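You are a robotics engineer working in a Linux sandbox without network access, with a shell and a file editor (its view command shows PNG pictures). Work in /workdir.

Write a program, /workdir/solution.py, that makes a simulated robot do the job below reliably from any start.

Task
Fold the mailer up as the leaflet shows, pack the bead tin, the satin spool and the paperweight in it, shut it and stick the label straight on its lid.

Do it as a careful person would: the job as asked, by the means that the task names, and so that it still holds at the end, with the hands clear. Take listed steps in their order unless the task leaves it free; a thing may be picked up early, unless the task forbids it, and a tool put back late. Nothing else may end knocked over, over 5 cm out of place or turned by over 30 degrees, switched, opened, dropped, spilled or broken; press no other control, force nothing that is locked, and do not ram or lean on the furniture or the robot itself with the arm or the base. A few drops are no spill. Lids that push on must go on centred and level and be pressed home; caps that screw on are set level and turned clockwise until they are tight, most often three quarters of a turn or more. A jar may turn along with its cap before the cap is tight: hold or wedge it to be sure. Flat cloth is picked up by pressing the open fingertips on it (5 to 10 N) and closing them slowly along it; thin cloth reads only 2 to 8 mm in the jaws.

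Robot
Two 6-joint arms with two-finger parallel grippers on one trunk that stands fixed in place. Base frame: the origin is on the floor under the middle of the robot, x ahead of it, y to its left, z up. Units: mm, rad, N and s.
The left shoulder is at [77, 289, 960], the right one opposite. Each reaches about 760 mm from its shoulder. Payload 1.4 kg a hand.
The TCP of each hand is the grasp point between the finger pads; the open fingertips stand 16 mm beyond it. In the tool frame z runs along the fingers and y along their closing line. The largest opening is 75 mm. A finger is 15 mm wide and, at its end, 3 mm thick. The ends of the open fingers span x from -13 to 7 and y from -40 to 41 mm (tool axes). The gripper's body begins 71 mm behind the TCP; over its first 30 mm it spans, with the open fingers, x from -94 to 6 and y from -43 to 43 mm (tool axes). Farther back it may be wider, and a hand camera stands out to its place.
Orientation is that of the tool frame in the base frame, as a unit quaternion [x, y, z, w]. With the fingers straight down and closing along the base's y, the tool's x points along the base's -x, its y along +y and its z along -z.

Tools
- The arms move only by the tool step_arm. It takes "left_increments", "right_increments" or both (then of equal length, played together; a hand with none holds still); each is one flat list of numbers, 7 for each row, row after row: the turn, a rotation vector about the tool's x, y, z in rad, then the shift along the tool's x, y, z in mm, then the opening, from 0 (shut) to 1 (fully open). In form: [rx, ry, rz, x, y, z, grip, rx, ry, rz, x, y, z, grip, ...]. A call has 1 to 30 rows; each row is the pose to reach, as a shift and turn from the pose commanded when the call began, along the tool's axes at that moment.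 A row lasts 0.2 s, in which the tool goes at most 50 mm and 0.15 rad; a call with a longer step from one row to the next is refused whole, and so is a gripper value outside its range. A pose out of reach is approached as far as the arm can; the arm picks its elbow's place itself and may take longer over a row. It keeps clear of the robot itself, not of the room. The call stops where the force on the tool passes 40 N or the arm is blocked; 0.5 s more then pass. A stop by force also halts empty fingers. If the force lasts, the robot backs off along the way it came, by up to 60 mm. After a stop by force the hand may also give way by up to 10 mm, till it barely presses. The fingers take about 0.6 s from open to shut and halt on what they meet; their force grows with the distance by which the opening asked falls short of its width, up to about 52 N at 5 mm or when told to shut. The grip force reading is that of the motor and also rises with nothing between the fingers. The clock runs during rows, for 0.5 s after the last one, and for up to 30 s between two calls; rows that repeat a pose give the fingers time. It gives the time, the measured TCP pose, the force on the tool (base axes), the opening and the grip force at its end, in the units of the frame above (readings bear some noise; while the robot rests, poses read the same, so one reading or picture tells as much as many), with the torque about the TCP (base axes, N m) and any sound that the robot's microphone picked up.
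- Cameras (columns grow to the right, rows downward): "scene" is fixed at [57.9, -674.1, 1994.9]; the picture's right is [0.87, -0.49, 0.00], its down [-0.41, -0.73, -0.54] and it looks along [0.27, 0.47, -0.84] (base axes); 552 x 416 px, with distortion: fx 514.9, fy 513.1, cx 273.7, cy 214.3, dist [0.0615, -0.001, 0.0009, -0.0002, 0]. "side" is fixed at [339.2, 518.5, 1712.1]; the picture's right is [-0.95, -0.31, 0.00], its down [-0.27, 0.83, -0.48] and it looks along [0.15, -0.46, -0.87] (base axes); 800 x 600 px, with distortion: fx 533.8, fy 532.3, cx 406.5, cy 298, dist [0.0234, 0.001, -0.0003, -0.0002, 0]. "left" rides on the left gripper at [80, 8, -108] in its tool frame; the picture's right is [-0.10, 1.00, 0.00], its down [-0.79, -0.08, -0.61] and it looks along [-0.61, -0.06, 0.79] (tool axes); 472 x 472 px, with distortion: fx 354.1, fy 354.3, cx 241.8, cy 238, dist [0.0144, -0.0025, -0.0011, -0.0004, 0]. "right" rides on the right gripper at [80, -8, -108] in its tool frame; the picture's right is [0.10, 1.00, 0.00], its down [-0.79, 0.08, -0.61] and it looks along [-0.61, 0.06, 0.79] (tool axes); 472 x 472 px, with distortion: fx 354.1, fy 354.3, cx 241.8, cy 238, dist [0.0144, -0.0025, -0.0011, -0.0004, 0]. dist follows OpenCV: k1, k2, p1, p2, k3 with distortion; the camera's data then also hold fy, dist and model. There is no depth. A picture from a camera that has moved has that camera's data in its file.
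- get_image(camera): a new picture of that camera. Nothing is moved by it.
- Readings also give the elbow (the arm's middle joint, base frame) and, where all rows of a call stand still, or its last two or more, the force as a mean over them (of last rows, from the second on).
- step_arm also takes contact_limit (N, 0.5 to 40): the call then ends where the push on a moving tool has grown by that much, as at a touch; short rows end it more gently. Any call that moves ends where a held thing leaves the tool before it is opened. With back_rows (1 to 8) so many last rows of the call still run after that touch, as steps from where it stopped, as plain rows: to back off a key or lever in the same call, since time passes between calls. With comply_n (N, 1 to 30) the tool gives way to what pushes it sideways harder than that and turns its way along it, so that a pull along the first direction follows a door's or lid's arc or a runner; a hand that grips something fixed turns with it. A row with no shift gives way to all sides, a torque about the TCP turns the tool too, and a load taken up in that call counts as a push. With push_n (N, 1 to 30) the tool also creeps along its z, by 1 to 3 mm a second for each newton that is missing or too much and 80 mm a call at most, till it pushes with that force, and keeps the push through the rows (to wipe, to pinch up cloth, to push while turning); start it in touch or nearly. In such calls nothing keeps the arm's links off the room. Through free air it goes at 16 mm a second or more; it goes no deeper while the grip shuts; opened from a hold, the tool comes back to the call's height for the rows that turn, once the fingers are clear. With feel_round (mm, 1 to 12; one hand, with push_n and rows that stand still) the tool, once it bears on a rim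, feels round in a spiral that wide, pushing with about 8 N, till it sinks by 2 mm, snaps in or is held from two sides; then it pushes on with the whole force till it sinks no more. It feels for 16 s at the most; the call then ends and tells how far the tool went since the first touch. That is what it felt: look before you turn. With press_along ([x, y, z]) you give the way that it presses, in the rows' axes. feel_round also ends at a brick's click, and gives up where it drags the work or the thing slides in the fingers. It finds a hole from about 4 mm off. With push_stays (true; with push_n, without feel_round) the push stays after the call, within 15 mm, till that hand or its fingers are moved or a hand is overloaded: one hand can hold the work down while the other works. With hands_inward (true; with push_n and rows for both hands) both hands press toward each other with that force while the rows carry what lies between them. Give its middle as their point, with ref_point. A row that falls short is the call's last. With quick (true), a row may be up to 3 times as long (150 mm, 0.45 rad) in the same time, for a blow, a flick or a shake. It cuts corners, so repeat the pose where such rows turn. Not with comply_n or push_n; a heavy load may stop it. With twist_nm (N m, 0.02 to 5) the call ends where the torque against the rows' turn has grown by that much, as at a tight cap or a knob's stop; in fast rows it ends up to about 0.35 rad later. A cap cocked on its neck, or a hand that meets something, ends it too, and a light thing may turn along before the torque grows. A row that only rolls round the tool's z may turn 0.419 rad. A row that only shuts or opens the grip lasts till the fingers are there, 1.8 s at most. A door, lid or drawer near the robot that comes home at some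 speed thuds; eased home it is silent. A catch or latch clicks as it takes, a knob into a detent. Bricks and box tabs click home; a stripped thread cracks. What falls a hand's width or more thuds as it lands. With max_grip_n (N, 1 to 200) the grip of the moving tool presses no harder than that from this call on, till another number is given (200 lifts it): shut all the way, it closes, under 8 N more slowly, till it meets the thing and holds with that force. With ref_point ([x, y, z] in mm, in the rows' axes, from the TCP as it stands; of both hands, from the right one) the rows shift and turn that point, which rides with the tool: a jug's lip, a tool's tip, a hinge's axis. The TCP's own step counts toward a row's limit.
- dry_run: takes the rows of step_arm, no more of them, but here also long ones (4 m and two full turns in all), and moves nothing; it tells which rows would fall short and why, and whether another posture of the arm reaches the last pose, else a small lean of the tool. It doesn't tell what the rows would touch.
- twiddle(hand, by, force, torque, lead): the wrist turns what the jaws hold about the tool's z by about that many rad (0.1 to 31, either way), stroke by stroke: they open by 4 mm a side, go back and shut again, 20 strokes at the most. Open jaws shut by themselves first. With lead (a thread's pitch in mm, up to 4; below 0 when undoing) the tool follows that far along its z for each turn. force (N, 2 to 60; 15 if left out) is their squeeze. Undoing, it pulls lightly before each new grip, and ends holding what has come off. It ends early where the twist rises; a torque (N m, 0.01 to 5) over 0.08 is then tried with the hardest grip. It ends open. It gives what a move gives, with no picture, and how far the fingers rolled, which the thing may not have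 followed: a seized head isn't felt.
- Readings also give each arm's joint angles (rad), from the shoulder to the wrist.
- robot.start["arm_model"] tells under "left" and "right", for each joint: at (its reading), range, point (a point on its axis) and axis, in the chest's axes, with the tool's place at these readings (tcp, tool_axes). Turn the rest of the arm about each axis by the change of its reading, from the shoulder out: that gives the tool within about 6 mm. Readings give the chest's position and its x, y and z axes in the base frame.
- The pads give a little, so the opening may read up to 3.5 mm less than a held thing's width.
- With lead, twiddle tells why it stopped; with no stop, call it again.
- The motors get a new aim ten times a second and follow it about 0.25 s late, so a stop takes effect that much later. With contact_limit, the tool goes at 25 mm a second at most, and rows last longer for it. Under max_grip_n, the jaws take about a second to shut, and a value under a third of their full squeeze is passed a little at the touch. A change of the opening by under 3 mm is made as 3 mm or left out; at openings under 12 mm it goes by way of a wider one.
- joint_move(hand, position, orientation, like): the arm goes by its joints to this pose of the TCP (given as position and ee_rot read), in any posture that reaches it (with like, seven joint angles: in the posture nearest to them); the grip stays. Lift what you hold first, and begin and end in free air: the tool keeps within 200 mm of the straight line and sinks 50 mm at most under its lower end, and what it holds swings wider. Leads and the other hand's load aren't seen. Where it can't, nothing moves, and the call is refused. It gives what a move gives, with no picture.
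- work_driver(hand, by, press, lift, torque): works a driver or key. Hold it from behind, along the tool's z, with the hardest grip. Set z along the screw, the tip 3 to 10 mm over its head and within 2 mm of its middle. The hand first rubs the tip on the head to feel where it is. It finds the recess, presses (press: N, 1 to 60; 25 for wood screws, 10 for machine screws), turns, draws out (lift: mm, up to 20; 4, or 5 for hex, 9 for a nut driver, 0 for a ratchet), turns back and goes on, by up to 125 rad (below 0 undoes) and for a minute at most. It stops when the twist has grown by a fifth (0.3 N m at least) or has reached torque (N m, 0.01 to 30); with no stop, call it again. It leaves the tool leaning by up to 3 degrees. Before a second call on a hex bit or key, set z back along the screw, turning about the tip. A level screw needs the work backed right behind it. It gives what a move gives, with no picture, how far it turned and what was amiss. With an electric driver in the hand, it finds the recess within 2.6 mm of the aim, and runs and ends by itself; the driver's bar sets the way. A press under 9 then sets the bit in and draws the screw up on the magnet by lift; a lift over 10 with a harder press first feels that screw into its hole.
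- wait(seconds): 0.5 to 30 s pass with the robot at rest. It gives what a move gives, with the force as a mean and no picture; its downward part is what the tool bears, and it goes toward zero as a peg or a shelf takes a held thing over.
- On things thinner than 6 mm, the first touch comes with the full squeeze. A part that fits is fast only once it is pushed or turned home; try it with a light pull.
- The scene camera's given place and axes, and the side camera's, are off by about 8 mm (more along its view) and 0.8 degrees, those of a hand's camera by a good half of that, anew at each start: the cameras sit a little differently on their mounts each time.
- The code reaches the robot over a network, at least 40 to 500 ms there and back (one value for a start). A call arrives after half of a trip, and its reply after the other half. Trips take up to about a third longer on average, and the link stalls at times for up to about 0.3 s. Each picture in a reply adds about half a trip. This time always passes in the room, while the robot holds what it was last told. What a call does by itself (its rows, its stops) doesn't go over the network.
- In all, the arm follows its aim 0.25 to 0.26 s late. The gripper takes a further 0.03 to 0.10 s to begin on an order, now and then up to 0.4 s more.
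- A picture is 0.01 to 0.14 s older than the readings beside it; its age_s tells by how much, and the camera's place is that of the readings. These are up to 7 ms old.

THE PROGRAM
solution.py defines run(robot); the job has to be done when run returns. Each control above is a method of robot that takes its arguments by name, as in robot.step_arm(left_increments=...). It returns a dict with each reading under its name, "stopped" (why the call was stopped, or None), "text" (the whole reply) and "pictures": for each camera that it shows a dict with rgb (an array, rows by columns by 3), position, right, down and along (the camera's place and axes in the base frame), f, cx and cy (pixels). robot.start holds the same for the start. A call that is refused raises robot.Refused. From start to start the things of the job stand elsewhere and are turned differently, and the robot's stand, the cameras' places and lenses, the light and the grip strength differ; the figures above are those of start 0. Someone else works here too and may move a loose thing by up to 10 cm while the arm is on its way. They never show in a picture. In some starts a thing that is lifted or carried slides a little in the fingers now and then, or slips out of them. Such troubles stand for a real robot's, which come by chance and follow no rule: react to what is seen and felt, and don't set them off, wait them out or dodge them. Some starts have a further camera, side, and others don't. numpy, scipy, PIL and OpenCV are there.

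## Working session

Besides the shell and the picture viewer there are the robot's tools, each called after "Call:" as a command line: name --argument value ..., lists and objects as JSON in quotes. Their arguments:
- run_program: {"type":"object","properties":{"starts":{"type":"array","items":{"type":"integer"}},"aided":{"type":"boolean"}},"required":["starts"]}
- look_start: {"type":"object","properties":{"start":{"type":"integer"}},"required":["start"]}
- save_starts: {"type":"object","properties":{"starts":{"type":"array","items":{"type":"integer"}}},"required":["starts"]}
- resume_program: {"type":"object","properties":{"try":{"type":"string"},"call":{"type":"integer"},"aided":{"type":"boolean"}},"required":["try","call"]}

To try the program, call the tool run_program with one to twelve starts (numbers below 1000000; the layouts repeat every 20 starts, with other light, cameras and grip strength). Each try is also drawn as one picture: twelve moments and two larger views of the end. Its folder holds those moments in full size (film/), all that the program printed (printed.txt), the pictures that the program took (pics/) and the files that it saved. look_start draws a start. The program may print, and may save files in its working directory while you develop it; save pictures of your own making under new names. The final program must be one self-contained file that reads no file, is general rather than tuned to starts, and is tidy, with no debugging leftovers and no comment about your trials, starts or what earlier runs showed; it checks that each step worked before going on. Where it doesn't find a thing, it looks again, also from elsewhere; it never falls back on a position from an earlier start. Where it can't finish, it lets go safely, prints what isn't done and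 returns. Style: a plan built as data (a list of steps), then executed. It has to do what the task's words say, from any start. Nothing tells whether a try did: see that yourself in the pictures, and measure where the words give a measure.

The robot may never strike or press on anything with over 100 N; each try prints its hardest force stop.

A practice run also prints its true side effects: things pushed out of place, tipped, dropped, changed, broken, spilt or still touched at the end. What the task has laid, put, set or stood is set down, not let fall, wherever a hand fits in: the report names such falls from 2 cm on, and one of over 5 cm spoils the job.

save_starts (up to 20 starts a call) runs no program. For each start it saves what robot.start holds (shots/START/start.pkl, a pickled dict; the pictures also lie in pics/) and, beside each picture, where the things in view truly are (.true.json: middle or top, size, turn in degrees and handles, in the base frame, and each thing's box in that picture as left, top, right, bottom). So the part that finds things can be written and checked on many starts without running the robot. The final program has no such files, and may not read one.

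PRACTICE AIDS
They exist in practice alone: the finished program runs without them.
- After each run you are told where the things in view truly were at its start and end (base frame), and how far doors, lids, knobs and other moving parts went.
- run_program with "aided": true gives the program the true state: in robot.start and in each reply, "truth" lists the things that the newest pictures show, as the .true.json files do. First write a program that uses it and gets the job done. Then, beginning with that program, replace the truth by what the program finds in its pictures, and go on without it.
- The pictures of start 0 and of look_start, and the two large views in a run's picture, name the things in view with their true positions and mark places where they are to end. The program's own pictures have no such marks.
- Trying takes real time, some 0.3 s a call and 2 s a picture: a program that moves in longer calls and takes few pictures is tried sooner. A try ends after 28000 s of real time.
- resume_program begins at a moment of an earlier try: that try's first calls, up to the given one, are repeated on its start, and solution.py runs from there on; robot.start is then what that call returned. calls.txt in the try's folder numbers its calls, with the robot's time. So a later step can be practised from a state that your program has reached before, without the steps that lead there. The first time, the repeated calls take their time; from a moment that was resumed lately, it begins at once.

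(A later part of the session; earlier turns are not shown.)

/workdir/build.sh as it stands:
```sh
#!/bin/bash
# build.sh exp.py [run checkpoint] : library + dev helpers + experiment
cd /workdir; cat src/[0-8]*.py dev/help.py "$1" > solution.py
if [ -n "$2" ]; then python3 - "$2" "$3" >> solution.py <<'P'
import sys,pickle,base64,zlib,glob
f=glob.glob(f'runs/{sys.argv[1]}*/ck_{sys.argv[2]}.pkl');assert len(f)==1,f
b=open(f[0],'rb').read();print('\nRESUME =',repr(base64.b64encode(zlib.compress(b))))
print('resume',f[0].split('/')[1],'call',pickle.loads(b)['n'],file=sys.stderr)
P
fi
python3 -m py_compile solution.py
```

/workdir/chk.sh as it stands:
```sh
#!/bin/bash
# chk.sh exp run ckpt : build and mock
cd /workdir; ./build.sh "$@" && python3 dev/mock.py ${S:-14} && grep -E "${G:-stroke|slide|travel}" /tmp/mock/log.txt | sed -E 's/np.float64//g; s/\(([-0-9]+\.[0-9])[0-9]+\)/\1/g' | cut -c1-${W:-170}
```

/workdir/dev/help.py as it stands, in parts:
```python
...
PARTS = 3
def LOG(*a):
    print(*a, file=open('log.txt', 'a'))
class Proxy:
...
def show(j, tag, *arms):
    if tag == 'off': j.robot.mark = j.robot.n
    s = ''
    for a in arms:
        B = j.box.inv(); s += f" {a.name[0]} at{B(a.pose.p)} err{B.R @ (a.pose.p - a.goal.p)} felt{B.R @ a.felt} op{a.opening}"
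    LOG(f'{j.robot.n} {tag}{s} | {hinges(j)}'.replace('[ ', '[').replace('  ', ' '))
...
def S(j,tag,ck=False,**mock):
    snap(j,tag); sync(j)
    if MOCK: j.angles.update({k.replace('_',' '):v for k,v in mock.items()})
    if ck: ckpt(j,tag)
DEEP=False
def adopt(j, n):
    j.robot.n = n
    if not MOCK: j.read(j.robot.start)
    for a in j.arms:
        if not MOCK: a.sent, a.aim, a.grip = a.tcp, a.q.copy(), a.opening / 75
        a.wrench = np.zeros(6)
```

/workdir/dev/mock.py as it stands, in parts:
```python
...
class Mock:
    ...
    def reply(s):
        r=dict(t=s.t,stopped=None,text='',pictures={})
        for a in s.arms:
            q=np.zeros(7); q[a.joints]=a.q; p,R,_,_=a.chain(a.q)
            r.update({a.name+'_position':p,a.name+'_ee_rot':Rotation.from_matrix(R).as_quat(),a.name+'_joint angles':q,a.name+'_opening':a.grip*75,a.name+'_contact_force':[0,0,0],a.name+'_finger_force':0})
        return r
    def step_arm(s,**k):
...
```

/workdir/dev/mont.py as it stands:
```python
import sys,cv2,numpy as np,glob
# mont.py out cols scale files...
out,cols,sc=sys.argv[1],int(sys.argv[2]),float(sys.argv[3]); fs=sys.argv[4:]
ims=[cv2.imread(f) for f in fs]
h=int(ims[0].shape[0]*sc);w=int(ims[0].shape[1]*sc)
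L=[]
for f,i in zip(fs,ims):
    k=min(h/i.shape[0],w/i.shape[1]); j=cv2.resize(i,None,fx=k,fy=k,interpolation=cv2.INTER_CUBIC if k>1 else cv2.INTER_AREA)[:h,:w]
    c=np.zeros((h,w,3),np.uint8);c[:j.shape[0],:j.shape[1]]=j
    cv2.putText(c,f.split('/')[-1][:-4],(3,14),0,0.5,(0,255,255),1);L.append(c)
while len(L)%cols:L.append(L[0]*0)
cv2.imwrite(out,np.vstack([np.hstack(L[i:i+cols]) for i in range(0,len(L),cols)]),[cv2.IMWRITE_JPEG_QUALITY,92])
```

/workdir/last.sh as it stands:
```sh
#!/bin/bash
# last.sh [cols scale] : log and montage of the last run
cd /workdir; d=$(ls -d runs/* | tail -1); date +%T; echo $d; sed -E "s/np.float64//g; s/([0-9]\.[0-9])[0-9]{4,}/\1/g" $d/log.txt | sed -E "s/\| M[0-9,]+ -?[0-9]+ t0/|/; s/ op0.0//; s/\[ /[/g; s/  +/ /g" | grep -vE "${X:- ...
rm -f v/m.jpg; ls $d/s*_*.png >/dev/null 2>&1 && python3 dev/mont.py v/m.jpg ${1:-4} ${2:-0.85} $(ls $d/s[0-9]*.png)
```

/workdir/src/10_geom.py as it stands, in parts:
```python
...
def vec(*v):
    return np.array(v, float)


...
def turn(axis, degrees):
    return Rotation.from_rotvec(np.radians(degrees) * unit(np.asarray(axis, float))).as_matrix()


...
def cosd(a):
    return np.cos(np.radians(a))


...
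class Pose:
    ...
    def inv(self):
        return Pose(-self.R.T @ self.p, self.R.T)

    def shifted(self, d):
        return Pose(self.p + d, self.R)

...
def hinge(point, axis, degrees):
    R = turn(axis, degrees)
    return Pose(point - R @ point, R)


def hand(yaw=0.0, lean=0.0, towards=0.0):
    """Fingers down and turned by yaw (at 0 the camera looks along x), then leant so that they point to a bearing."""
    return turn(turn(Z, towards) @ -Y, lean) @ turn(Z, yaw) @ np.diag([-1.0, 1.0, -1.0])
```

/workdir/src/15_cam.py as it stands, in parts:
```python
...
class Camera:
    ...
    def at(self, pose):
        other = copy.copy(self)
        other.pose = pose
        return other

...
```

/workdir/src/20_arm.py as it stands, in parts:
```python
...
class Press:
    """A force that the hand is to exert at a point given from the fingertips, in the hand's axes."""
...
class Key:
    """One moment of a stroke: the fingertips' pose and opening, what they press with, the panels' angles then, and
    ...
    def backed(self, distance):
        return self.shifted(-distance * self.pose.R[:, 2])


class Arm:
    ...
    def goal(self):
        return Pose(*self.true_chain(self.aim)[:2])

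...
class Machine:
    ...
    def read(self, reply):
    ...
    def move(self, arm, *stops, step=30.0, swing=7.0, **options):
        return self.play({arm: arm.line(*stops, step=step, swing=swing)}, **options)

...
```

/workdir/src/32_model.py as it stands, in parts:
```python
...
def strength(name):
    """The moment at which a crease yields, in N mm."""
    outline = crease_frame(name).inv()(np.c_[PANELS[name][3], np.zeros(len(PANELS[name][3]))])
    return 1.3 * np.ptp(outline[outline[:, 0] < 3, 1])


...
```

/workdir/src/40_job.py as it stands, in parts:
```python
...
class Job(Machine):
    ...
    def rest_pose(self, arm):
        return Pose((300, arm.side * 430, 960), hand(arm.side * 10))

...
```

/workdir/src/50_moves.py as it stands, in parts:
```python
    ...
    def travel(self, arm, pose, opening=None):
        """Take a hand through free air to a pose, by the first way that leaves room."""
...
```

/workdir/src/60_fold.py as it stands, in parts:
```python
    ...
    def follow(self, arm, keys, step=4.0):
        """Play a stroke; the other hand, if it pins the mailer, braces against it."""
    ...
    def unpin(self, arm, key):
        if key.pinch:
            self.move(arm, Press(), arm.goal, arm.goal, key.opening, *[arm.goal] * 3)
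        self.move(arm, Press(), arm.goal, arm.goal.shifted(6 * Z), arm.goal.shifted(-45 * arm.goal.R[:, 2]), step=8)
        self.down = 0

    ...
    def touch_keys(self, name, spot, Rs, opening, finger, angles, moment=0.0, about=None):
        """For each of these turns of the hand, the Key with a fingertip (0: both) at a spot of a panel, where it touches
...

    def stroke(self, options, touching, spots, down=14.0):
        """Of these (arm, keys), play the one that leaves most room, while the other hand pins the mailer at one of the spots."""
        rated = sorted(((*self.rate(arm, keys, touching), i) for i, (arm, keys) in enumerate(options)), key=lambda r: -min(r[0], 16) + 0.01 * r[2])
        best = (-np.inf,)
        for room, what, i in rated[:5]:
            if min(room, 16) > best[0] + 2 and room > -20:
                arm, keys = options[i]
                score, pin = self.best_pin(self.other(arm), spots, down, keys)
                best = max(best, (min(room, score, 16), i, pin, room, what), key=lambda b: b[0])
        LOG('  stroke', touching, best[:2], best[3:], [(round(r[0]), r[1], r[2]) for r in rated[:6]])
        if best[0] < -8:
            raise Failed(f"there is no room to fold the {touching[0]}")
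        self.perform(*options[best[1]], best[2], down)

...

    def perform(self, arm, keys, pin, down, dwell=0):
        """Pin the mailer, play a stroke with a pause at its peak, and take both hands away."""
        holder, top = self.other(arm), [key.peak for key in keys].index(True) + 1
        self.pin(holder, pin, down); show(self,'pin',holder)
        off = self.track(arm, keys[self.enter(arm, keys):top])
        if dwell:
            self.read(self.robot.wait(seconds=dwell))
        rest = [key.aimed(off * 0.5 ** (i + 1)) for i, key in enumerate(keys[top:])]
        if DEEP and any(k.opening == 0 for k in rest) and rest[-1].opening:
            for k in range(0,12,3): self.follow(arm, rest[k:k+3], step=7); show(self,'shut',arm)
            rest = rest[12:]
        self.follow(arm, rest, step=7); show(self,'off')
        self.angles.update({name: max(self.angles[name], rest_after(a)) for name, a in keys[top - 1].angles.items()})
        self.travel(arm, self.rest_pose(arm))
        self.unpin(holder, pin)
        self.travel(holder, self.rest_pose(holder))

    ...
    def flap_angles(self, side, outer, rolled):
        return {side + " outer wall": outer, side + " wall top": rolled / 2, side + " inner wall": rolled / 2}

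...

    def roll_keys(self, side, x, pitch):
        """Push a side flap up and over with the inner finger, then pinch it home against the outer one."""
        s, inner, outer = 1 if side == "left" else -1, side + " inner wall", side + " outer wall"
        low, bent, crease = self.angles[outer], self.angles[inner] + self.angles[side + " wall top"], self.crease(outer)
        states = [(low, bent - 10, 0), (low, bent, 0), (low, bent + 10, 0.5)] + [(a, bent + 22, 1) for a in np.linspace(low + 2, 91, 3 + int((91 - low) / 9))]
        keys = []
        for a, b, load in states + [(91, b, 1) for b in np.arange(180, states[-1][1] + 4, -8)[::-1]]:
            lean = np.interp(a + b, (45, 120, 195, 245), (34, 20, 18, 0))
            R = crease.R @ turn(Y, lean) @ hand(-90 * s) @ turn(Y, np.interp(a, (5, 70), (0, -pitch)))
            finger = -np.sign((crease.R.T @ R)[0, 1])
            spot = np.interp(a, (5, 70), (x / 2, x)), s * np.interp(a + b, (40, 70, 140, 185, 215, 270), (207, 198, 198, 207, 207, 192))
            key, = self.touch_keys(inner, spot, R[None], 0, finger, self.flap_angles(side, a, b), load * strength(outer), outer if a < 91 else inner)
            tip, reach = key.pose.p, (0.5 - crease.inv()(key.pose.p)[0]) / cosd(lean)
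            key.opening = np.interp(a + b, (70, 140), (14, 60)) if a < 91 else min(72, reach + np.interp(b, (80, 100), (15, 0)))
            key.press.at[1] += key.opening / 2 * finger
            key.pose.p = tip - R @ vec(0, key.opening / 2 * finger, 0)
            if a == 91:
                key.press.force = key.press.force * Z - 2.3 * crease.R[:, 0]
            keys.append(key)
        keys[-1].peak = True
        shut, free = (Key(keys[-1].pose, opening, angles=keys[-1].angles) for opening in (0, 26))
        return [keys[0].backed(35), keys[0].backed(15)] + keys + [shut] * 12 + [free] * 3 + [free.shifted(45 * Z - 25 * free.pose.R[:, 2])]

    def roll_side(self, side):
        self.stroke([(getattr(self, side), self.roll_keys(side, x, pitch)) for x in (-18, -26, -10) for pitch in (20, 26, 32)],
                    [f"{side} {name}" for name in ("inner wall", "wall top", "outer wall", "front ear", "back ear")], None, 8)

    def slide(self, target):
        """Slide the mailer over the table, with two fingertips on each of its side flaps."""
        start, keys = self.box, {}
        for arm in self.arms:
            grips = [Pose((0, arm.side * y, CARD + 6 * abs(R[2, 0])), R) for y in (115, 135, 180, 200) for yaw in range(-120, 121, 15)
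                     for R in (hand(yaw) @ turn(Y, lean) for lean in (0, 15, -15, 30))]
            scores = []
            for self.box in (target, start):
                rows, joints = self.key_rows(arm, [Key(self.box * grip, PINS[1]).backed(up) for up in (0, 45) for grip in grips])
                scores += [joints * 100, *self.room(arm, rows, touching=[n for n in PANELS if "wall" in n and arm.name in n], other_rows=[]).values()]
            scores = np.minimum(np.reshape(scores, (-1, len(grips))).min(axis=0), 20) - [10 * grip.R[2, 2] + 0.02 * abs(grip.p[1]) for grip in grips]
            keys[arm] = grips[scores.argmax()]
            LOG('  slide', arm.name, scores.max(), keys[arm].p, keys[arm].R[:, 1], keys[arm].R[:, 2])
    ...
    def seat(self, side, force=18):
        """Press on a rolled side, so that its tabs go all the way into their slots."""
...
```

```bash
cd /workdir; N=100 X='^ pin |push|lag|slide|snap|best_key|stroke' W=200 ./last.sh 3 0.85
```

```text
04:48:15
runs/066_start14
344 shut r at[-26.3 -84.2 31.3] err[-0.1 0.1 -0.1] felt[0. 0.2 -0.3] op8.5 l at[-59.1 44.6 40.4] err[-0.4 -0.3 -0.3] felt[-0. -0. -0.1] op2.5 | Rfe=89.5 Riw=111.5 Row=90.0 Rwt=68.5 Lfe=86.2 fw=86.2 Rb
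349 off r at[-121.3 -531. 216.4] err[0.5 0.4 -3.6] felt[-0.1 0.2 2.4] op26.7 l at[-47.3 323.7 220.3] err[-0.5 -1.6 0.3] felt[0.2 0. -0.5] op21.6 | 
 state fw=86 bw=85? Lfe=86 Lbe=86 Rfe=88? Rbe=89? Row=90? Rwt=80? Riw=100?
== ckpt locked call 350 t 1004.0
353 seat l at[-0.1 -81.4 68. ] err[0. 1.7 0.8] felt[0.4 -0.3 -0.5] | Rfe=88.4 Riw=62.8 Row=50.6 Rwt=55.6 Rbe=86.8 bw=84.8
354 seat6 l at[-0.1 -79.8 68.1] err[0. 3.3 0.9] felt[0.2 -0.4 -6.9] | Riw=64.3 Row=52.7 Rwt=54.2 Rbe=91.9
355 seat12 l at[0.5 -77.9 68.2] err[0.6 5.2 1. ] felt[0.1 -0.4 -13.1] | Rfe=92.2 Riw=70.4 Row=54.9 Rwt=48.3 Rbe=96.0
356 seat18 l at[1. -77. 68.7] err[1.2 6.1 1.5] felt[0. -0.2 -19.6] | Rfe=95.1 Riw=75.5 Row=55.9 Rwt=43.3 Rbe=97.5
357 seat18 l at[1. -76.6 68.6] err[1.1 6.4 1.4] felt[0. -0.2 -19.6] | Rfe=97.3 Rbe=98.6
358 off | Rfe=88.4 Riw=62.7 Row=51.6 Rwt=49.2 Rbe=89.6
 state fw=86 bw=86 Lfe=86 Lbe=86 Rfe=88 Rbe=90 Row=52 Rwt=49 Riw=63
== ckpt seated call 360 t 1029.8
364 pinched l at[-56.6 0.5 41.9] err[-1.2 1.2 -1. ] felt[-0.1 -0.2 0.1] op2.5 | 
365 dragged l at[-56.9 -105.1 41.3] err[0.2 4. -1.5] felt[-0.1 -0.5 0.7] op2.5 | M392,-3,742 1 t0 
 state fw=86 bw=85 Lfe=86 Lbe=86 Rfe=88 Rbe=90 Row=51 Rwt=49 Riw=63
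== ckpt dragged call 368 t 1052.3
371 pin r at[15.9 -34.6 3.2] err[0.9 5.4 0.2] felt[-0.1 -0.5 -16.1] | M392,-3,741 1 t0 
373 caught l at[-2.8 204.2 25.4] err[-2.8 0.6 0.4] felt[0.5 -6.9 -1.8] op25.1 | M392,-3,741 1 t0 Low=3.6 Lwt=7.2 Liw=6.9
374 [35] l at[-2.6 198.7 37.4] err[-2.6 2.1 -0.8] felt[0.4 -5.4 -1.2] op25.1 | M392,-3,741 1 t0 Lwt=12.5 Liw=12.3
377 [77] l at[-2.7 160.3 66.5] err[-8.3 4.9 3.5] felt[1.6 -3.6 -4.4] op24.8 | M392,-4,741 1 t0 Low=-0.0 Lwt=57.6 Liw=15.0
378 off | M392,-4,741 1 t0 Lwt=25.9 Liw=3.1
 state fw=86 bw=85 Lfe=86 Lbe=86 Lwt=26 Liw=3 Rfe=88 Rbe=90 Row=51 Rwt=49 Riw=62
== ckpt lstart call 382 t 1092.6
386 pin r at[-54.7 -26.5 43.9] err[2.3 3. 0.5] felt[-0.1 -0.7 -7.3] op2.5 | M394,-3,742 1 t0 
388 [0, 10] l at[-8.9 226.4 5.4] err[0.1 9.4 9.3] felt[1.5 -5.1 -6.7] op13.6 | M394,-3,742 1 t0 
391 [24, 26] l at[-10.9 173.7 62.9] err[-0.4 1.8 -1.2] felt[-0.4 -1.1 1.2] op17.5 | M394,-3,743 1 t2 Low=19.2 Lwt=46.3 Liw=8.9
394 [69, 26] l at[-16.7 115.5 95.6] err[2.6 -0.4 -0.5] felt[-1.1 -0.3 1.3] op46.7 | M394,-3,743 1 t2 fw=87.2 Low=65.9 Lwt=48.1
397 [91, 38] l at[-19.2 70.4 70.6] err[1.3 -2.2 -2. ] felt[-1.2 -0.1 -0. ] op66.7 | M395,-3,742 1 t0 Lfe=90.0 fw=85.5 Lbe=90.0 Low=90.4 Lwt=64.9 Liw=12.5
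400 [91, 62] l at[-19.7 65.7 37.6] err[-3.7 1. -1. ] felt[0.9 -2.3 -2.9] op49.9 | M395,-3,741 1 t0 Lwt=95.7 Liw=26.4
403 [91, 86] l at[-18.7 80.5 29.9] err[-4.8 0.9 0.2] felt[1.3 -2.3 -1.8] op15.4 | M395,-4,742 1 t0 Lfe=92.1 Lbe=92.2 Lwt=74.4 Liw=95.3
 call 404 ['stopped in row 1 (left hand): the held thing left the tool; the commanded pose is now the measured one'] stopped in row 1 (left hand): the held thing left the tool; the commanded pose is n
405 [91, 90] l at[-18.5 83.1 29.9] err[-5. 0.2 -0.1] felt[1.1 -2.3 -1.6] op8.5 | M395,-4,742 1 t0 Lfe=89.7 Lbe=89.7 Lwt=66.2 Liw=113.7
406 shut l at[-17.4 84.2 30.4] err[0.1 0.2 0.4] felt[0.6 -0.2 -1. ] op8.5 | M395,-4,742 1 t1 
407 shut l at[-17.4 84.2 30.4] err[0.5 0.1 0.5] felt[0.4 -0.1 -0.8] op8.5 | M395,-4,742 1 t1 
408 shut l at[-17.5 84.2 30.4] err[0.5 0.1 0.5] felt[0.4 -0.1 -0.8] op8.5 | M395,-4,742 1 t1 
409 shut l at[-17.5 84.3 30.4] err[0.5 0.2 0.5] felt[0.4 -0.1 -0.8] op8.5 | M395,-4,742 1 t1 
410 off | M396,-4,742 1 t0 Lfe=86.4 Lbe=85.8 Low=51.6 Lwt=52.4 Liw=63.7
 state fw=86 bw=85 Lfe=86 Lbe=86 Low=52 Lwt=52 Liw=64 Rfe=88 Rbe=89 Row=51 Rwt=49 Riw=62
== ckpt lroll call 415 t 1161.5
418 seat l at[-1.8 81.2 68.5] err[-3.3 -1.1 2.9] felt[0.4 0.2 -0.8] | M396,-4,741 1 t0 Liw=65.0
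419 seat6 l at[-1. 79.4 68.6] err[-2.5 -2.9 3. ] felt[0.6 0.4 -6.6] | M396,-4,741 1 t0 Lfe=88.3 Lbe=89.1 Low=53.0 Lwt=51.3 Liw=67.2
420 seat12 l at[-0.1 77. 68.8] err[-1.6 -5.3 3.2] felt[0.4 0.7 -12.6] | M396,-4,741 1 t0 Lfe=93.6 Lbe=94.4 Low=55.8 Lwt=45.3 Liw=73.4
421 seat18 l at[1.2 77.3 69.7] err[-0.3 -5. 4. ] felt[0.3 0.6 -19.2] | M396,-4,741 1 t0 Lwt=40.7 Liw=78.0
422 seat18 l at[1.2 77. 69.7] err[-0.3 -5.2 4. ] felt[0.3 0.6 -19.1] | M396,-4,741 1 t0 Lfe=94.9 Lbe=95.7 Low=56.7 bw=85.7
423 off | M396,-4,741 1 t0 Lfe=86.5 Lbe=86.1 Low=51.6 Lwt=46.7 Liw=67.3
 state fw=86 bw=86 Lfe=86 Lbe=86 Low=52 Lwt=47 Liw=67 Rfe=88? Rbe=89? Row=51 Rwt=49 Riw=62
== ckpt lseated call 425 t 1185.1
```

```bash
cd /workdir; python3 - <<'E'
p='src/60_fold.py'; s=open(p).read()
a=s.index('    def roll_keys('); b=s.index('    def roll_side(')
s=s[:a]+'''    def roll_keys(self, side, x, pitch):
        """Push a side flap up and over with the inner finger, and bring it down towards the outer one. A flap that has been
        rolled before and has sprung up again is stood upright by the outer finger."""
        s, inner, outer = 1 if side == "left" else -1, side + " inner wall", side + " outer wall"
        low, bent, crease = self.angles[outer], self.angles[inner] + self.angles[side + " wall top"], self.crease(outer)
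        states = [(low, bent - 10, 0), (low, bent, 0), (low, bent + 10, 0.5)] + [(a, bent + 22, 1) for a in np.linspace(low + 2, 91, 3 + int((91 - low) / 9))]
        again = bent > 75
        keys = []
        for a, b, load in states * (not again) + [(91, b, 1) for b in np.arange(172, bent + (-6 if again else 26), -8)[::-1]]:
            lean = np.interp(a + b, (45, 120, 195, 245), (34, 20, 18, 0)) * (not again)
            R = crease.R @ turn(Y, lean) @ hand(-90 * s) @ turn(Y, np.interp(a, (5, 70), (0, -pitch)))
            finger = -np.sign((crease.R.T @ R)[0, 1])
            spot = np.interp(a, (5, 70), (x / 2, x)), s * np.interp(a + b, (40, 70, 140, 185, 215, 270), (207, 198, 198, 207, 207, 192))
            key, = self.touch_keys(inner, spot, R[None], 0, finger, self.flap_angles(side, a, b), load * strength(outer), outer if a < 91 else inner)
            tip, reach = key.pose.p, (0.5 - crease.inv()(key.pose.p)[0]) / cosd(lean)
            key.opening = np.interp(a + b, (70, 140), (14, 60)) if a < 91 else min(72, reach + np.interp(b, (80, 100), (15, 0)))
            key.press.at[1] += key.opening / 2 * finger
            key.pose.p = tip - R @ vec(0, key.opening / 2 * finger, 0)
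            if a == 91:
                key.press.force = key.press.force * Z - 2.3 * crease.R[:, 0]
            keys.append(key)
        if again:
            keys = [Key(hinge(crease.p, crease.R[:, 1], 91 - a) * keys[0].pose, keys[0].opening, angles=self.flap_angles(side, a, bent))
                    for a in np.arange(low - 6, 88, 8)] + keys
        keys[-1].peak = True
        free = Key(keys[-1].pose, 26, angles=keys[-1].angles)
        return [keys[0].backed(35), keys[0].backed(15)] + keys + [free] * 2 + [free.shifted(45 * Z - 25 * free.pose.R[:, 2])]

    def nibble(self, arm):
        """Pinch a rolled side till its tabs are over their slots, and ease off so that they can sink in."""
        pose = arm.goal
        for opening, force in ((0, 20), (0, 5), (0, 3), (0, 20), (0, 5), (11, 200), (14, 200)):
            try:
                self.move(arm, opening, Press(-2 * Z), *[pose] * 8, max_grip_n=force)
            except Slipped:
                pass
            show(self, 'nib %d %d ff%.1f' % (opening, force, self.reply[arm.name + '_finger_force']), arm)

'''+s[b:]
s=s.replace('''"front ear", "back ear")], None, 8)''','''"front ear", "back ear")], None, 8, self.nibble)''')
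s=s.replace("def stroke(self, options, touching, spots, down=14.0):","def stroke(self, options, touching, spots, down=14.0, at_peak=None):")
s=s.replace("self.perform(*options[best[1]], best[2], down)","self.perform(*options[best[1]], best[2], down, at_peak=at_peak)")
s=s.replace("def perform(self, arm, keys, pin, down, dwell=0):","def perform(self, arm, keys, pin, down, dwell=0, at_peak=None):")
a=s.index("        if DEEP and any(k.opening"); b=s.index("        self.follow(arm, rest, step=7)")
s=s[:a]+"        if at_peak:\n            at_peak(arm)\n"+s[b:]
open(p,'w').write(s)
E
cat > dev/e5.py <<'E'
def experiment(j):
    global PARTS,DEEP; PARTS=2
    j.roll_side('right'); S(j,'rroll',1,right_wall_top=80,right_inner_wall=100,right_outer_wall=90)
    if j.angles['right outer wall']<80: return
    j.seat('right'); S(j,'seated',1)
E
G='push|stroke|travel|best_key|pin' W=200 ./chk.sh dev/e5.py 066 lseated
```

```text
mock t 77 ok
   pin left [-57.   44.5  43.5] 22 [ 0.   0.9 -0.5] [ 0.1 -0.5 -0.9] twist 0.0 (-5, 'other arm')
   pin left [-57.   44.5  43.5] 22 [ 0.   0.9 -0.5] [ 0.1 -0.5 -0.9] twist 0.0 (-3, 'other arm')
   pin left [-57.   44.5  43.5] 22 [ 0.   0.9 -0.5] [ 0.1 -0.5 -0.9] twist 0.0 (-3, 'other arm')
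   pin left [-57.   44.5  43.5] 22 [ 0.   0.9 -0.5] [ 0.1 -0.5 -0.9] twist 0.0 (-5, 'other arm')
   pin left [-57.   44.5  43.5] 22 [ 0.   0.9 -0.5] [ 0.1 -0.5 -0.9] twist 0.0 (-7, 'other arm')
  stroke ['right inner wall', 'right wall top', 'right outer wall', 'right front ear', 'right back ear'] (-4.3, 3) (17.7, 'front wall') [(20, 'front wall', 1), (18, 'front wall', 3), (24, 'right lid w
429 pin l at[-57.  44.5 43.5] err[0. 0. 0.] felt[-0.4 0.3 -0.4] op0.0 | 
  best_key 15.6 right [  0.  -82.   66.2] [-0.3  0.9  0.   0.9  0.3  0.2  0.2  0.1 -1. ]resume 066_start14 call 425
```

```bash
cd /workdir; sed -i 's/(34, 20, 18, 0)) \* (not again)/(34, 20, 18, 0))/' src/60_fold.py; G='push|stroke|travel|best_key|pin' W=250 ./chk.sh dev/e5.py 066 lseated
```

```text
mock t 77 ok
   pin left [-57.   44.5  43.5] 22 [ 0.   0.9 -0.5] [ 0.1 -0.5 -0.9] twist 0.0 (-1, 'left inner wall')
   pin left [-57.   44.5  43.5] 22 [ 0.   0.9 -0.5] [ 0.1 -0.5 -0.9] twist 0.0 (-1, 'left inner wall')
   pin left [-57.   44.5  43.5] 22 [ 0.   0.9 -0.5] [ 0.1 -0.5 -0.9] twist 0.0 (-1, 'left inner wall')
   pin left [-57.   44.5  43.5] 22 [ 0.   0.9 -0.5] [ 0.1 -0.5 -0.9] twist 0.0 (-1, 'left inner wall')
   pin left [-57.   44.5  43.5] 22 [ 0.   0.9 -0.5] [ 0.1 -0.5 -0.9] twist 0.0 (-1, 'left inner wall')
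  stroke ['right inner wall', 'right wall top', 'right outer wall', 'right front ear', 'right back ear'] (-1.9, 1) (19.5, 'board') [(20, 'board', 1), (18, 'front wall', 3), (19, 'board', 7), (18, 'stand', 8), (13, 'front wall', 4), (11, 'tuck', 0)]
429 pin l at[-57.  44.5 43.5] err[0. 0. 0.] felt[-0.4 0.3 -0.4] op0.0 | 
  best_key 15.6 right [  0.  -82.   66.2] [-0.3  0.9  0.   0.9  0.3  0.2  0.2  0.1 -1. ]resume 066_start14 call 425
```

Call:
resume_program --try "066_start14" --call 425 --aided true

```text
start 14: the program ran to its end; ended at 1257 s after 29 calls; force stops 0; side effects: none; picture: runs/067_start14/film.png
truly, at the start (base frame, mm): mailer middle [356.0, 108.0, 741.0], turned -88.0 degrees; bead tin middle [399.0, -214.0, 758.0], turned -74.0 degrees; mailer inside top [360.0, 108.0, 743.0], turned -88.0 degrees; satin spool middle [312.0, -230.0, 758.0], turned -74.0 degrees; paperweight middle [482.0, -185.0, 758.0], turned -68.0 degrees; label middle [371.0, 424.0, 815.0], turned -107.0 degrees; mailer left outer wall middle [352.0, 228.0, 741.0], turned to -0.0 degrees (shut 90.0, open 0.0); mailer left wall top middle [350.0, 263.0, 741.0], turned to 0.0 degrees (shut 90.0, open 0.0); mailer left front ear middle [268.0, 213.0, 741.0], turned to -0.0 degrees (shut 90.0, open 0.0); mailer left back ear middle [436.0, 220.0, 741.0], turned to 0.0 degrees (shut 90.0, open 0.0); mailer front wall middle [271.0, 105.0, 741.0], turned to 0.0 degrees (shut 90.0, open 0.0); mailer left inner wall middle [349.0, 297.0, 741.0], turned to 0.0 degrees (shut 90.0, open 0.0); mailer back wall middle [442.0, 111.0, 741.0], turned to -0.0 degrees (shut 90.0, open 0.0); mailer left lid wing middle [522.0, 215.0, 741.0], turned to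 0.0 degrees (shut 90.0, open 0.0); mailer lid middle [526.0, 115.0, 741.0], turned to -0.0 degrees (shut 90.0, open 0.0); mailer right outer wall middle [361.0, -12.0, 741.0], turned to -0.0 degrees (shut 90.0, open 0.0)
truly, at the end (base frame, mm): mailer middle [383.0, 8.0, 741.0], turned -82.0 degrees; bead tin middle [399.0, -214.0, 758.0], turned -74.0 degrees; mailer inside top [387.0, 9.0, 743.0], turned -82.0 degrees; satin spool middle [312.0, -230.0, 758.0], turned -74.0 degrees; paperweight middle [482.0, -185.0, 758.0], turned -68.0 degrees; label middle [371.0, 424.0, 815.0], turned -107.0 degrees; label feeder middle [408.0, 412.0, 777.0], turned -107.0 degrees; order picking board middle [398.0, -209.0, 744.0], turned -74.0 degrees; mailer left lid wing middle [442.0, 117.0, 856.0], turned to 0.0 degrees (shut 90.0, open 0.0); mailer left inner wall middle [369.0, 115.0, 800.0], turned to 65.8 degrees (shut 90.0, open 0.0); mailer right wall top middle [400.0, -118.0, 794.0], turned to 48.5 degrees (shut 90.0, open 0.0); mailer left outer wall middle [368.0, 120.0, 762.0], turned to 39.5 degrees (shut 90.0, open 0.0); mailer right inner wall middle [396.0, -87.0, 806.0], turned to 64.4 degrees (shut 90.0, open 0.0); mailer left front ear middle [334.0, 92.0, 776.0], turned to 78.4 degrees (shut 90.0, open 0.0); mailer left back ear middle [407.0, 99.0, 775.0], turned to 85.6 degrees (shut 90.0, open 0.0); mailer right lid wing middle [469.0, -81.0, 856.0], turned to 0.7 degrees (shut 90.0, open 0.0)
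truly, parts that move: mailer left outer wall turns from 90 (shut) to 0 (open) degrees: -0 at the start, -0 to 90.5 on the way, 39.5 at the end; mailer left wall top turns from 90 (shut) to 0 (open) degrees: 0 at the start, -0.8 to 96.2 on the way, 53.3 at the end; mailer left front ear turns from 90 (shut) to 0 (open) degrees: -0 at the start, -0 to 103.4 on the way, 78.4 at the end; mailer left back ear turns from 90 (shut) to 0 (open) degrees: 0 at the start, 0 to 103.9 on the way, 85.6 at the end; mailer front wall turns from 90 (shut) to 0 (open) degrees: 0 at the start, 0 to 92.6 on the way, 78.1 at the end; mailer left inner wall turns from 90 (shut) to 0 (open) degrees: 0 at the start, 0 to 114.2 on the way, 65.8 at the end; mailer back wall turns from 90 (shut) to 0 (open) degrees: -0 at the start, -0 to 88.4 on the way, 80.6 at the end; mailer left lid wing turns from 90 (shut) to 0 (open) degrees: 0 at the start, 0 to 0.1 on the way, 0 at the end
```

```bash
cd /workdir; N=100 X='^ pin |push|lag|slide|snap|best_key|stroke' W=180 ./last.sh 3 0.85
```

```text
04:53:53
runs/067_start14
429 pin l at[-34.9 30.6 68.9] err[22. -13.9 25.4] felt[0.8 -1.8 -15.5] | M410,-24,741 1 t0 Lwt=43.5 Liw=67.2 Low=51.6 Lfe=95.6 fw=92.6 Lbe=86.1 bw=86.7 Rfe=88.2
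431 [45, 56] r at[-19.3 -106.2 48.8] err[-1.3 -3.4 -3.4] felt[0.4 1.8 -0.4] op56.8 | M411,-24,741 1 t0 Rwt=49.2 Riw=61.8 Row=70.9 Rbe=89.3
433 [77, 56] r at[-19.7 -88.4 43.5] err[-3.2 -23.2 -17.3] felt[-1. 3.5 3.3] op57.3 | M411,-24,742 1 t0 Rwt=35.8 Riw=84.9 Row=79.1 Lfe=88.0 Rbe=97.2
 call 435 ['stopped in row 2 (right hand): the held thing left the tool; the commanded pose is now the measured one'] stopped in row 2 (right hand): the held thing left the tool; t
436 [91, 62] r at[-19.1 -81. 35.8] err[-2.7 -30.6 -6.3] felt[1. 7. -4.7] op49.9 | M411,-23,742 1 t0 Rwt=59.5 Riw=70.4 Row=90.4 Lfe=87.1 fw=90.8 Rfe=90.0 Rbe=90.0
 call 437 ['stopped in row 2 (right hand): the held thing left the tool; the commanded pose is now the measured one'] stopped in row 2 (right hand): the held thing left the tool; t
439 [91, 78] r at[-15.7 -58.2 30.8] err[-1.4 22.6 0.9] felt[-0.4 -2.3 1.8] op24.2 | Rwt=61.2 Riw=97.9 Liw=66.0 Row=89.0 Low=49.7 Lfe=86.1 fw=78.1
 call 440 ['stopped in row 5 (right hand): the held thing left the tool; the commanded pose is now the measured one'] stopped in row 5 (right hand): the held thing left the tool; t
441 [91, 86] r at[-19.7 -77.1 30.8] err[-3.8 21.9 2.2] felt[0.4 -1.7 0.8] op14.5 | M400,8,743 8 t2 Rwt=53.8 Riw=117.8 Liw=67.7 Row=90.0 Low=42.5 fw=79.1
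442 nib 0 20 ff20.7 r at[-20.7 -82. 30.6] err[-4.8 17. 2.1] felt[1.5 -2.4 -3.1] op9.2 | M401,3,744 6 t3 Rwt=58.1 Riw=121.0 Low=40.7 Lfe=84.6
443 nib 0 5 ff20.0 r at[-20.7 -82.8 30.6] err[-4.8 16.2 2.1] felt[1.5 -2.3 -3.3] op9.0 | M401,2,744 6 t3 
444 nib 0 3 ff19.5 r at[-20.8 -83.3 30.7] err[-4.9 15.8 2.1] felt[1.6 -2.1 -3.5] op9.0 | M401,2,744 6 t3 Rwt=59.6 Riw=120.0 fw=80.0
445 nib 0 20 ff19.3 r at[-21.1 -83.6 30.5] err[-5.2 15.4 2. ] felt[1.6 -2.1 -3.6] op9.0 | M401,1,744 6 t3 
446 nib 0 5 ff19.6 r at[-21.2 -83.9 30.5] err[-5.3 15.1 2. ] felt[1.7 -2. -3.6] op9.0 | M401,1,744 6 t3 
447 nib 11 200 ff2.1 r at[-19.2 -90.2 29.5] err[-3.3 8.9 0.9] felt[0.8 -1.3 -2.4] op11.5 | M399,-5,742 8 t0 Rwt=61.0 Riw=117.1 Liw=68.7 Low=31.8 Lfe=81.8
448 nib 14 200 ff0.7 r at[-19.4 -90.1 29.3] err[-3.4 8.9 0.8] felt[0.8 -1.3 -2.3] op14.5 | M399,-5,742 8 t1 Riw=113.7
449 off | Rwt=48.5 Lwt=54.0 Riw=64.4 Row=51.6 Lfe=78.4 fw=78.3 Rfe=85.0
 state fw=78 bw=81 Lfe=78 Lbe=86 Low=40 Lwt=53 Liw=66 Rfe=85 Rbe=89? Row=52 Rwt=48 Riw=64
== ckpt rroll call 454 t 1257.3
```

```bash
cd /workdir; cat > dev/e6.py <<'E'
SEQ=[(0,7,3)]*4+[(0,7,10),(14,200,6),(20,200,6),(0,12,4),(0,12,4),(0,12,10),(11,200,8),(14,200,6),(20,200,6)]
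def run(robot):
    r=Proxy(robot)
    def rep(tag,x):
        T={t['name']:t for t in x.get('truth',[])}
        LOG(tag,x['t'],x['right_opening'],x['right_finger_force'],x.get('sound'),[T[n]['now'] for n in ('mailer right outer wall','mailer right wall top','mailer right inner wall') if n in T])
    rep('start',robot.start)
    for op,f,n in SEQ:
        rep((op,f,n),r.step_arm(right_increments=[0,0,0,0,0,0,op/75]*n,max_grip_n=f))
E
./build.sh dev/e6.py
```

```text
(no output)
```

Call:
resume_program --try "064_start14" --call 342 --aided true

```text
start 14: the program ran to its end; ended at 1006 s after 13 calls; force stops 0; side effects: order box front is still touched; order box right side is still touched; order box right inner is still touched; picture: runs/068_start14/film.png
truly, at the start (base frame, mm): mailer middle [356.0, 108.0, 741.0], turned -88.0 degrees; bead tin middle [399.0, -214.0, 758.0], turned -74.0 degrees; mailer inside top [360.0, 108.0, 743.0], turned -88.0 degrees; satin spool middle [312.0, -230.0, 758.0], turned -74.0 degrees; paperweight middle [482.0, -185.0, 758.0], turned -68.0 degrees; label middle [371.0, 424.0, 815.0], turned -107.0 degrees; mailer left outer wall middle [352.0, 228.0, 741.0], turned to -0.0 degrees (shut 90.0, open 0.0); mailer left wall top middle [350.0, 263.0, 741.0], turned to 0.0 degrees (shut 90.0, open 0.0); mailer left front ear middle [268.0, 213.0, 741.0], turned to -0.0 degrees (shut 90.0, open 0.0); mailer left back ear middle [436.0, 220.0, 741.0], turned to 0.0 degrees (shut 90.0, open 0.0); mailer front wall middle [271.0, 105.0, 741.0], turned to 0.0 degrees (shut 90.0, open 0.0); mailer left inner wall middle [349.0, 297.0, 741.0], turned to 0.0 degrees (shut 90.0, open 0.0);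 mailer back wall middle [442.0, 111.0, 741.0], turned to -0.0 degrees (shut 90.0, open 0.0); mailer left lid wing middle [522.0, 215.0, 741.0], turned to 0.0 degrees (shut 90.0, open 0.0); mailer lid middle [526.0, 115.0, 741.0], turned to -0.0 degrees (shut 90.0, open 0.0); mailer right outer wall middle [361.0, -12.0, 741.0], turned to -0.0 degrees (shut 90.0, open 0.0)
truly, at the end (base frame, mm): mailer middle [383.0, 109.0, 742.0], turned -84.0 degrees; bead tin middle [399.0, -214.0, 758.0], turned -74.0 degrees; satin spool middle [312.0, -230.0, 758.0], turned -74.0 degrees; paperweight middle [482.0, -185.0, 758.0], turned -68.0 degrees; label middle [371.0, 424.0, 815.0], turned -107.0 degrees; mailer right front ear middle [360.0, 21.0, 773.0], turned to 89.4 degrees (shut 90.0, open 0.0); mailer right inner wall middle [391.0, 36.0, 777.0], turned to 87.9 degrees (shut 90.0, open 0.0); mailer right outer wall middle [392.0, 21.0, 773.0], turned to 89.2 degrees (shut 90.0, open 0.0); mailer right wall top middle [392.0, 24.0, 805.0], turned to 76.0 degrees (shut 90.0, open 0.0); mailer left front ear middle [342.0, 192.0, 773.0], turned to 86.2 degrees (shut 90.0, open 0.0); mailer front wall middle [327.0, 103.0, 773.0], turned to 86.2 degrees (shut 90.0, open 0.0); mailer right back ear middle [423.0, 27.0, 772.0], turned to 89.4 degrees (shut 90.0, open 0.0); mailer left back ear middle [405.0, 198.0, 772.0], turned to 85.8 degrees (shut 90.0, open 0.0); mailer left outer wall middle [371.0, 228.0, 742.0], turned to 0.8 degrees (shut 90.0, open 0.0); mailer right lid wing middle [449.0, 15.0, 857.0], turned to 0.8 degrees (shut 90.0, open 0.0); mailer back wall middle [438.0, 115.0, 773.0], turned to 88.4 degrees (shut 90.0, open 0.0)
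truly, parts that move: mailer left outer wall turns from 90 (shut) to 0 (open) degrees: -0 at the start, -0.1 to 0.9 on the way, 0.8 at the end; mailer left wall top turns from 90 (shut) to 0 (open) degrees: 0 at the start, -0.8 to 0 on the way, -0.8 at the end; mailer left front ear turns from 90 (shut) to 0 (open) degrees: -0 at the start, -0 to 86.3 on the way, 86.2 at the end; mailer left back ear turns from 90 (shut) to 0 (open) degrees: 0 at the start, 0 to 85.8 on the way, 85.8 at the end; mailer front wall turns from 90 (shut) to 0 (open) degrees: 0 at the start, 0 to 92.5 on the way, 86.2 at the end; mailer left inner wall turns from 90 (shut) to 0 (open) degrees: 0 at the start, 0 to 0.8 on the way, 0.8 at the end; mailer back wall turns from 90 (shut) to 0 (open) degrees: -0 at the start, -0 to 89.8 on the way, 88.4 at the end; mailer left lid wing turns from 90 (shut) to 0 (open) degrees: 0 at the start, 0 to 0 on the way, 0 at the end
```

```bash
cd /workdir; d=$(ls -d runs/* | tail -1); cut -c1-160 $d/log.txt
```

```text
start 982.8 17.0 28.9 None [90.4, 80.1, 86.5]
(0, 7, 3) 984.0 17.5 7.2 None [90.1, 80.5, 86.2]
(0, 7, 3) 985.2 17.5 8.0 None [90.1, 80.5, 86.2]
(0, 7, 3) 986.4 17.5 7.6 None [90.1, 80.5, 86.2]
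(0, 7, 3) 987.5 17.5 6.8 None [90.0, 80.6, 86.2]
(0, 7, 10) 990.1 17.2 7.1 None [90.0, 80.6, 86.3]
(14, 200, 6) 991.9 16.3 20.7 None [90.4, 77.8, 90.0]
(20, 200, 6) 994.1 18.4 4.3 None [90.2, 82.8, 82.6]
(0, 12, 4) 995.7 17.7 11.5 None [90.4, 81.0, 85.0]
(0, 12, 4) 997.1 17.7 11.7 None [90.4, 80.9, 85.2]
(0, 12, 10) 999.7 17.5 10.8 None [90.4, 80.6, 85.6]
(11, 200, 8) 1002.1 13.6 22.1 None [90.4, 71.9, 100.0]
(14, 200, 6) 1003.9 15.9 13.4 None [90.4, 76.2, 92.4]
(20, 200, 6) 1005.9 20.0 1.6 None [89.2, 76.0, 87.9]
```

```bash
cd /workdir; sed -i 's/^SEQ=.*/SEQ=[(0,200,8),(0,200,4),(4,6,4),(4,6,4),(4,6,8),(0,3,10),(9,200,10),(11,200,8),(14,200,6),(20,200,6),(0,200,8),(20,200,6)]/' dev/e6.py; ./build.sh dev/e6.py
```

```text
(no output)
```

Call:
resume_program --try "064_start14" --call 342 --aided true

```text
start 14: the program ran to its end; ended at 1007 s after 12 calls; force stops 0; side effects: order box front is still touched; order box right side is still touched; order box right inner is still touched; picture: runs/069_start14/film.png
truly, at the start (base frame, mm): mailer middle [356.0, 108.0, 741.0], turned -88.0 degrees; bead tin middle [399.0, -214.0, 758.0], turned -74.0 degrees; mailer inside top [360.0, 108.0, 743.0], turned -88.0 degrees; satin spool middle [312.0, -230.0, 758.0], turned -74.0 degrees; paperweight middle [482.0, -185.0, 758.0], turned -68.0 degrees; label middle [371.0, 424.0, 815.0], turned -107.0 degrees; mailer left outer wall middle [352.0, 228.0, 741.0], turned to -0.0 degrees (shut 90.0, open 0.0); mailer left wall top middle [350.0, 263.0, 741.0], turned to 0.0 degrees (shut 90.0, open 0.0); mailer left front ear middle [268.0, 213.0, 741.0], turned to -0.0 degrees (shut 90.0, open 0.0); mailer left back ear middle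 [436.0, 220.0, 741.0], turned to 0.0 degrees (shut 90.0, open 0.0); mailer front wall middle [271.0, 105.0, 741.0], turned to 0.0 degrees (shut 90.0, open 0.0); mailer left inner wall middle [349.0, 297.0, 741.0], turned to 0.0 degrees (shut 90.0, open 0.0); mailer back wall middle [442.0, 111.0, 741.0], turned to -0.0 degrees (shut 90.0, open 0.0); mailer left lid wing middle [522.0, 215.0, 741.0], turned to 0.0 degrees (shut 90.0, open 0.0); mailer lid middle [526.0, 115.0, 741.0], turned to -0.0 degrees (shut 90.0, open 0.0); mailer right outer wall middle [361.0, -12.0, 741.0], turned to -0.0 degrees (shut 90.0, open 0.0)
truly, at the end (base frame, mm): mailer middle [383.0, 109.0, 742.0], turned -84.0 degrees; bead tin middle [399.0, -214.0, 758.0], turned -74.0 degrees; satin spool middle [312.0, -230.0, 758.0], turned -74.0 degrees; paperweight middle [482.0, -185.0, 758.0], turned -68.0 degrees; label middle [371.0, 424.0, 815.0], turned -107.0 degrees; mailer right front ear middle [360.0, 21.0, 773.0], turned to 89.7 degrees (shut 90.0, open 0.0); mailer right inner wall middle [391.0, 35.0, 776.0], turned to 93.3 degrees (shut 90.0, open 0.0); mailer right outer wall middle [392.0, 21.0, 773.0], turned to 90.2 degrees (shut 90.0, open 0.0); mailer right wall top middle [392.0, 25.0, 806.0], turned to 73.1 degrees (shut 90.0, open 0.0); mailer left front ear middle [342.0, 192.0, 773.0], turned to 86.2 degrees (shut 90.0, open 0.0); mailer front wall middle [327.0, 103.0, 773.0], turned to 86.1 degrees (shut 90.0, open 0.0); mailer left back ear middle [406.0, 199.0, 773.0], turned to 85.8 degrees (shut 90.0, open 0.0); mailer left outer wall middle [371.0, 228.0, 742.0], turned to 0.7 degrees (shut 90.0, open 0.0); mailer right lid wing middle [453.0, 16.0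, 857.0], turned to 0.8 degrees (shut 90.0, open 0.0); mailer back wall middle [439.0, 115.0, 773.0], turned to 86.6 degrees (shut 90.0, open 0.0); mailer left wall top middle [367.0, 263.0, 742.0], turned to -0.8 degrees (shut 90.0, open 0.0)
truly, parts that move: mailer left outer wall turns from 90 (shut) to 0 (open) degrees: -0 at the start, -0 to 0.8 on the way, 0.7 at the end; mailer left wall top turns from 90 (shut) to 0 (open) degrees: 0 at the start, -0.8 to 0 on the way, -0.8 at the end; mailer left front ear turns from 90 (shut) to 0 (open) degrees: -0 at the start, -0 to 86.2 on the way, 86.2 at the end; mailer left back ear turns from 90 (shut) to 0 (open) degrees: 0 at the start, 0 to 85.8 on the way, 85.8 at the end; mailer front wall turns from 90 (shut) to 0 (open) degrees: 0 at the start, 0 to 86.2 on the way, 86.1 at the end; mailer left inner wall turns from 90 (shut) to 0 (open) degrees: 0 at the start, 0 to 0 on the way, 0 at the end; mailer back wall turns from 90 (shut) to 0 (open) degrees: -0 at the start, -0 to 88.5 on the way, 86.6 at the end; mailer left lid wing turns from 90 (shut) to 0 (open) degrees: 0 at the start, 0 to 0 on the way, 0 at the end
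```

```bash
cd /workdir; d=$(ls -d runs/* | tail -1); cut -c1-160 $d/log.txt
```

```text
start 982.8 17.0 28.9 None [90.4, 80.1, 86.5]
(0, 200, 8) 985.0 14.0 52.6 None [90.4, 73.7, 96.9]
(0, 200, 4) 986.4 8.7 26.2 None [90.0, 68.9, 111.1]
(4, 6, 4) 987.7 8.7 26.2 None [90.0, 69.0, 111.0]
(4, 6, 4) 989.1 8.7 26.3 None [90.0, 69.0, 111.0]
(4, 6, 8) 991.3 8.7 26.3 None [90.0, 69.1, 110.9]
(0, 3, 10) 993.9 8.7 25.7 None [90.0, 69.1, 110.9]
(9, 200, 10) 996.5 9.9 8.7 None [90.4, 68.7, 109.6]
(11, 200, 8) 998.7 12.4 11.1 None [90.4, 69.8, 104.2]
(14, 200, 6) 1001.0 14.0 0.2 None [89.9, 69.5, 109.2]
(20, 200, 6) 1002.8 20.2 0.2 None [89.9, 69.4, 109.2]
(0, 200, 8) 1005.2 8.5 52.6 None [90.0, 69.4, 110.7]
(20, 200, 6) 1007.4 18.4 1.3 None [90.2, 73.1, 93.3]
```

```bash
cd /workdir; cat > dev/e5.py <<'E'
def experiment(j):
    adopt(j,343); R,L=j.right,j.left; L.grip=0
    j.angles.update({'right outer wall':90,'right wall top':80,'right inner wall':100,'front wall':86})
    P=R.goal
    for op,f,n in ((0,0,10),(0,10,6),(8.5,10,8),(8.5,16,6),(8.5,16,6),(8.5,22,6),(8.5,22,6),(8.5,0,4),(11,0,6),(14,0,6)):
        try: h=j.move(R,float(op),Press(-f*Z),*[P]*n)
        except Slipped: h='slip'
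        show(j,f'{op} {f} ff{j.reply["right_finger_force"]} {h}',R)
    j.move(R,26.0,*[R.goal]*3,R.goal.shifted(45*Z-25*R.goal.R[:,2]),step=8); show(j,'up',R); j.travel(R,j.rest_pose(R))
    k=Key(L.goal,22); k.pinch=True; j.unpin(L,k); j.travel(L,j.rest_pose(L)); show(j,'off',R,L)
    S(j,'locked',1)
E
./build.sh dev/e5.py 063 square
```

```text
resume 063_start14 call 321
```

Call:
resume_program --try "064_start14" --call 343 --aided true

```text
start 14: the program ran to its end; ended at 1023 s after 16 calls; force stops 0; side effects: none; picture: runs/070_start14/film.png
truly, at the start (base frame, mm): mailer middle [356.0, 108.0, 741.0], turned -88.0 degrees; bead tin middle [399.0, -214.0, 758.0], turned -74.0 degrees; mailer inside top [360.0, 108.0, 743.0], turned -88.0 degrees; satin spool middle [312.0, -230.0, 758.0], turned -74.0 degrees; paperweight middle [482.0, -185.0, 758.0], turned -68.0 degrees; label middle [371.0, 424.0, 815.0], turned -107.0 degrees; mailer left outer wall middle [352.0, 228.0, 741.0], turned to -0.0 degrees (shut 90.0, open 0.0); mailer left wall top middle [350.0, 263.0, 741.0], turned to 0.0 degrees (shut 90.0, open 0.0); mailer left front ear middle [268.0, 213.0, 741.0], turned to -0.0 degrees (shut 90.0, open 0.0); mailer left back ear middle [436.0, 220.0, 741.0], turned to 0.0 degrees (shut 90.0, open 0.0); mailer front wall middle [271.0, 105.0, 741.0], turned to 0.0 degrees (shut 90.0, open 0.0); mailer left inner wall middle [349.0, 297.0, 741.0], turned to 0.0 degrees (shut 90.0, open 0.0); mailer back wall middle [442.0, 111.0, 741.0], turned to -0.0 degrees (shut 90.0, open 0.0); mailer left lid wing middle [522.0, 215.0, 741.0], turned to 0.0 degrees (shut 90.0, open 0.0); mailer lid middle [526.0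, 115.0, 741.0], turned to -0.0 degrees (shut 90.0, open 0.0); mailer right outer wall middle [361.0, -12.0, 741.0], turned to -0.0 degrees (shut 90.0, open 0.0)
truly, at the end (base frame, mm): mailer middle [382.0, 107.0, 741.0], turned -85.0 degrees; bead tin middle [399.0, -214.0, 758.0], turned -74.0 degrees; satin spool middle [312.0, -230.0, 758.0], turned -74.0 degrees; paperweight middle [482.0, -185.0, 758.0], turned -68.0 degrees; label middle [371.0, 424.0, 815.0], turned -107.0 degrees; label feeder middle [408.0, 412.0, 777.0], turned -107.0 degrees; mailer left inner wall middle [365.0, 295.0, 743.0], turned to 0.8 degrees (shut 90.0, open 0.0); mailer left lid wing middle [435.0, 212.0, 857.0], turned to 0.1 degrees (shut 90.0, open 0.0); mailer left wall top middle [368.0, 261.0, 742.0], turned to -0.5 degrees (shut 90.0, open 0.0); mailer left front ear middle [342.0, 190.0, 773.0], turned to 86.2 degrees (shut 90.0, open 0.0); mailer left outer wall middle [371.0, 226.0, 742.0], turned to 0.6 degrees (shut 90.0, open 0.0); mailer left back ear middle [407.0, 196.0, 773.0], turned to 85.7 degrees (shut 90.0, open 0.0); order picking board middle [398.0, -209.0, 744.0], turned -74.0 degrees; mailer tuck flap middle [450.0, 113.0, 937.0], turned to 0.6 degrees (shut 90.0, open 0.0); mailer lid middle [445.0, 113.0, 857.0], turned to 0.4 degrees (shut 90.0, open 0.0); mailer front wall middle [326.0, 101.0, 773.0], turned to 86.0 degrees (shut 90.0, open 0.0)
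truly, parts that move: mailer left outer wall turns from 90 (shut) to 0 (open) degrees: -0 at the start, -0 to 0.8 on the way, 0.6 at the end; mailer left wall top turns from 90 (shut) to 0 (open) degrees: 0 at the start, -0.8 to 0 on the way, -0.5 at the end; mailer left front ear turns from 90 (shut) to 0 (open) degrees: -0 at the start, -0 to 86.2 on the way, 86.2 at the end; mailer left back ear turns from 90 (shut) to 0 (open) degrees: 0 at the start, 0 to 85.8 on the way, 85.7 at the end; mailer front wall turns from 90 (shut) to 0 (open) degrees: 0 at the start, 0 to 86.6 on the way, 86 at the end; mailer left inner wall turns from 90 (shut) to 0 (open) degrees: 0 at the start, 0 to 0.8 on the way, 0.8 at the end; mailer back wall turns from 90 (shut) to 0 (open) degrees: -0 at the start, -0 to 88.4 on the way, 85.7 at the end; mailer left lid wing turns from 90 (shut) to 0 (open) degrees: 0 at the start, 0 to 0.1 on the way, 0.1 at the end
```

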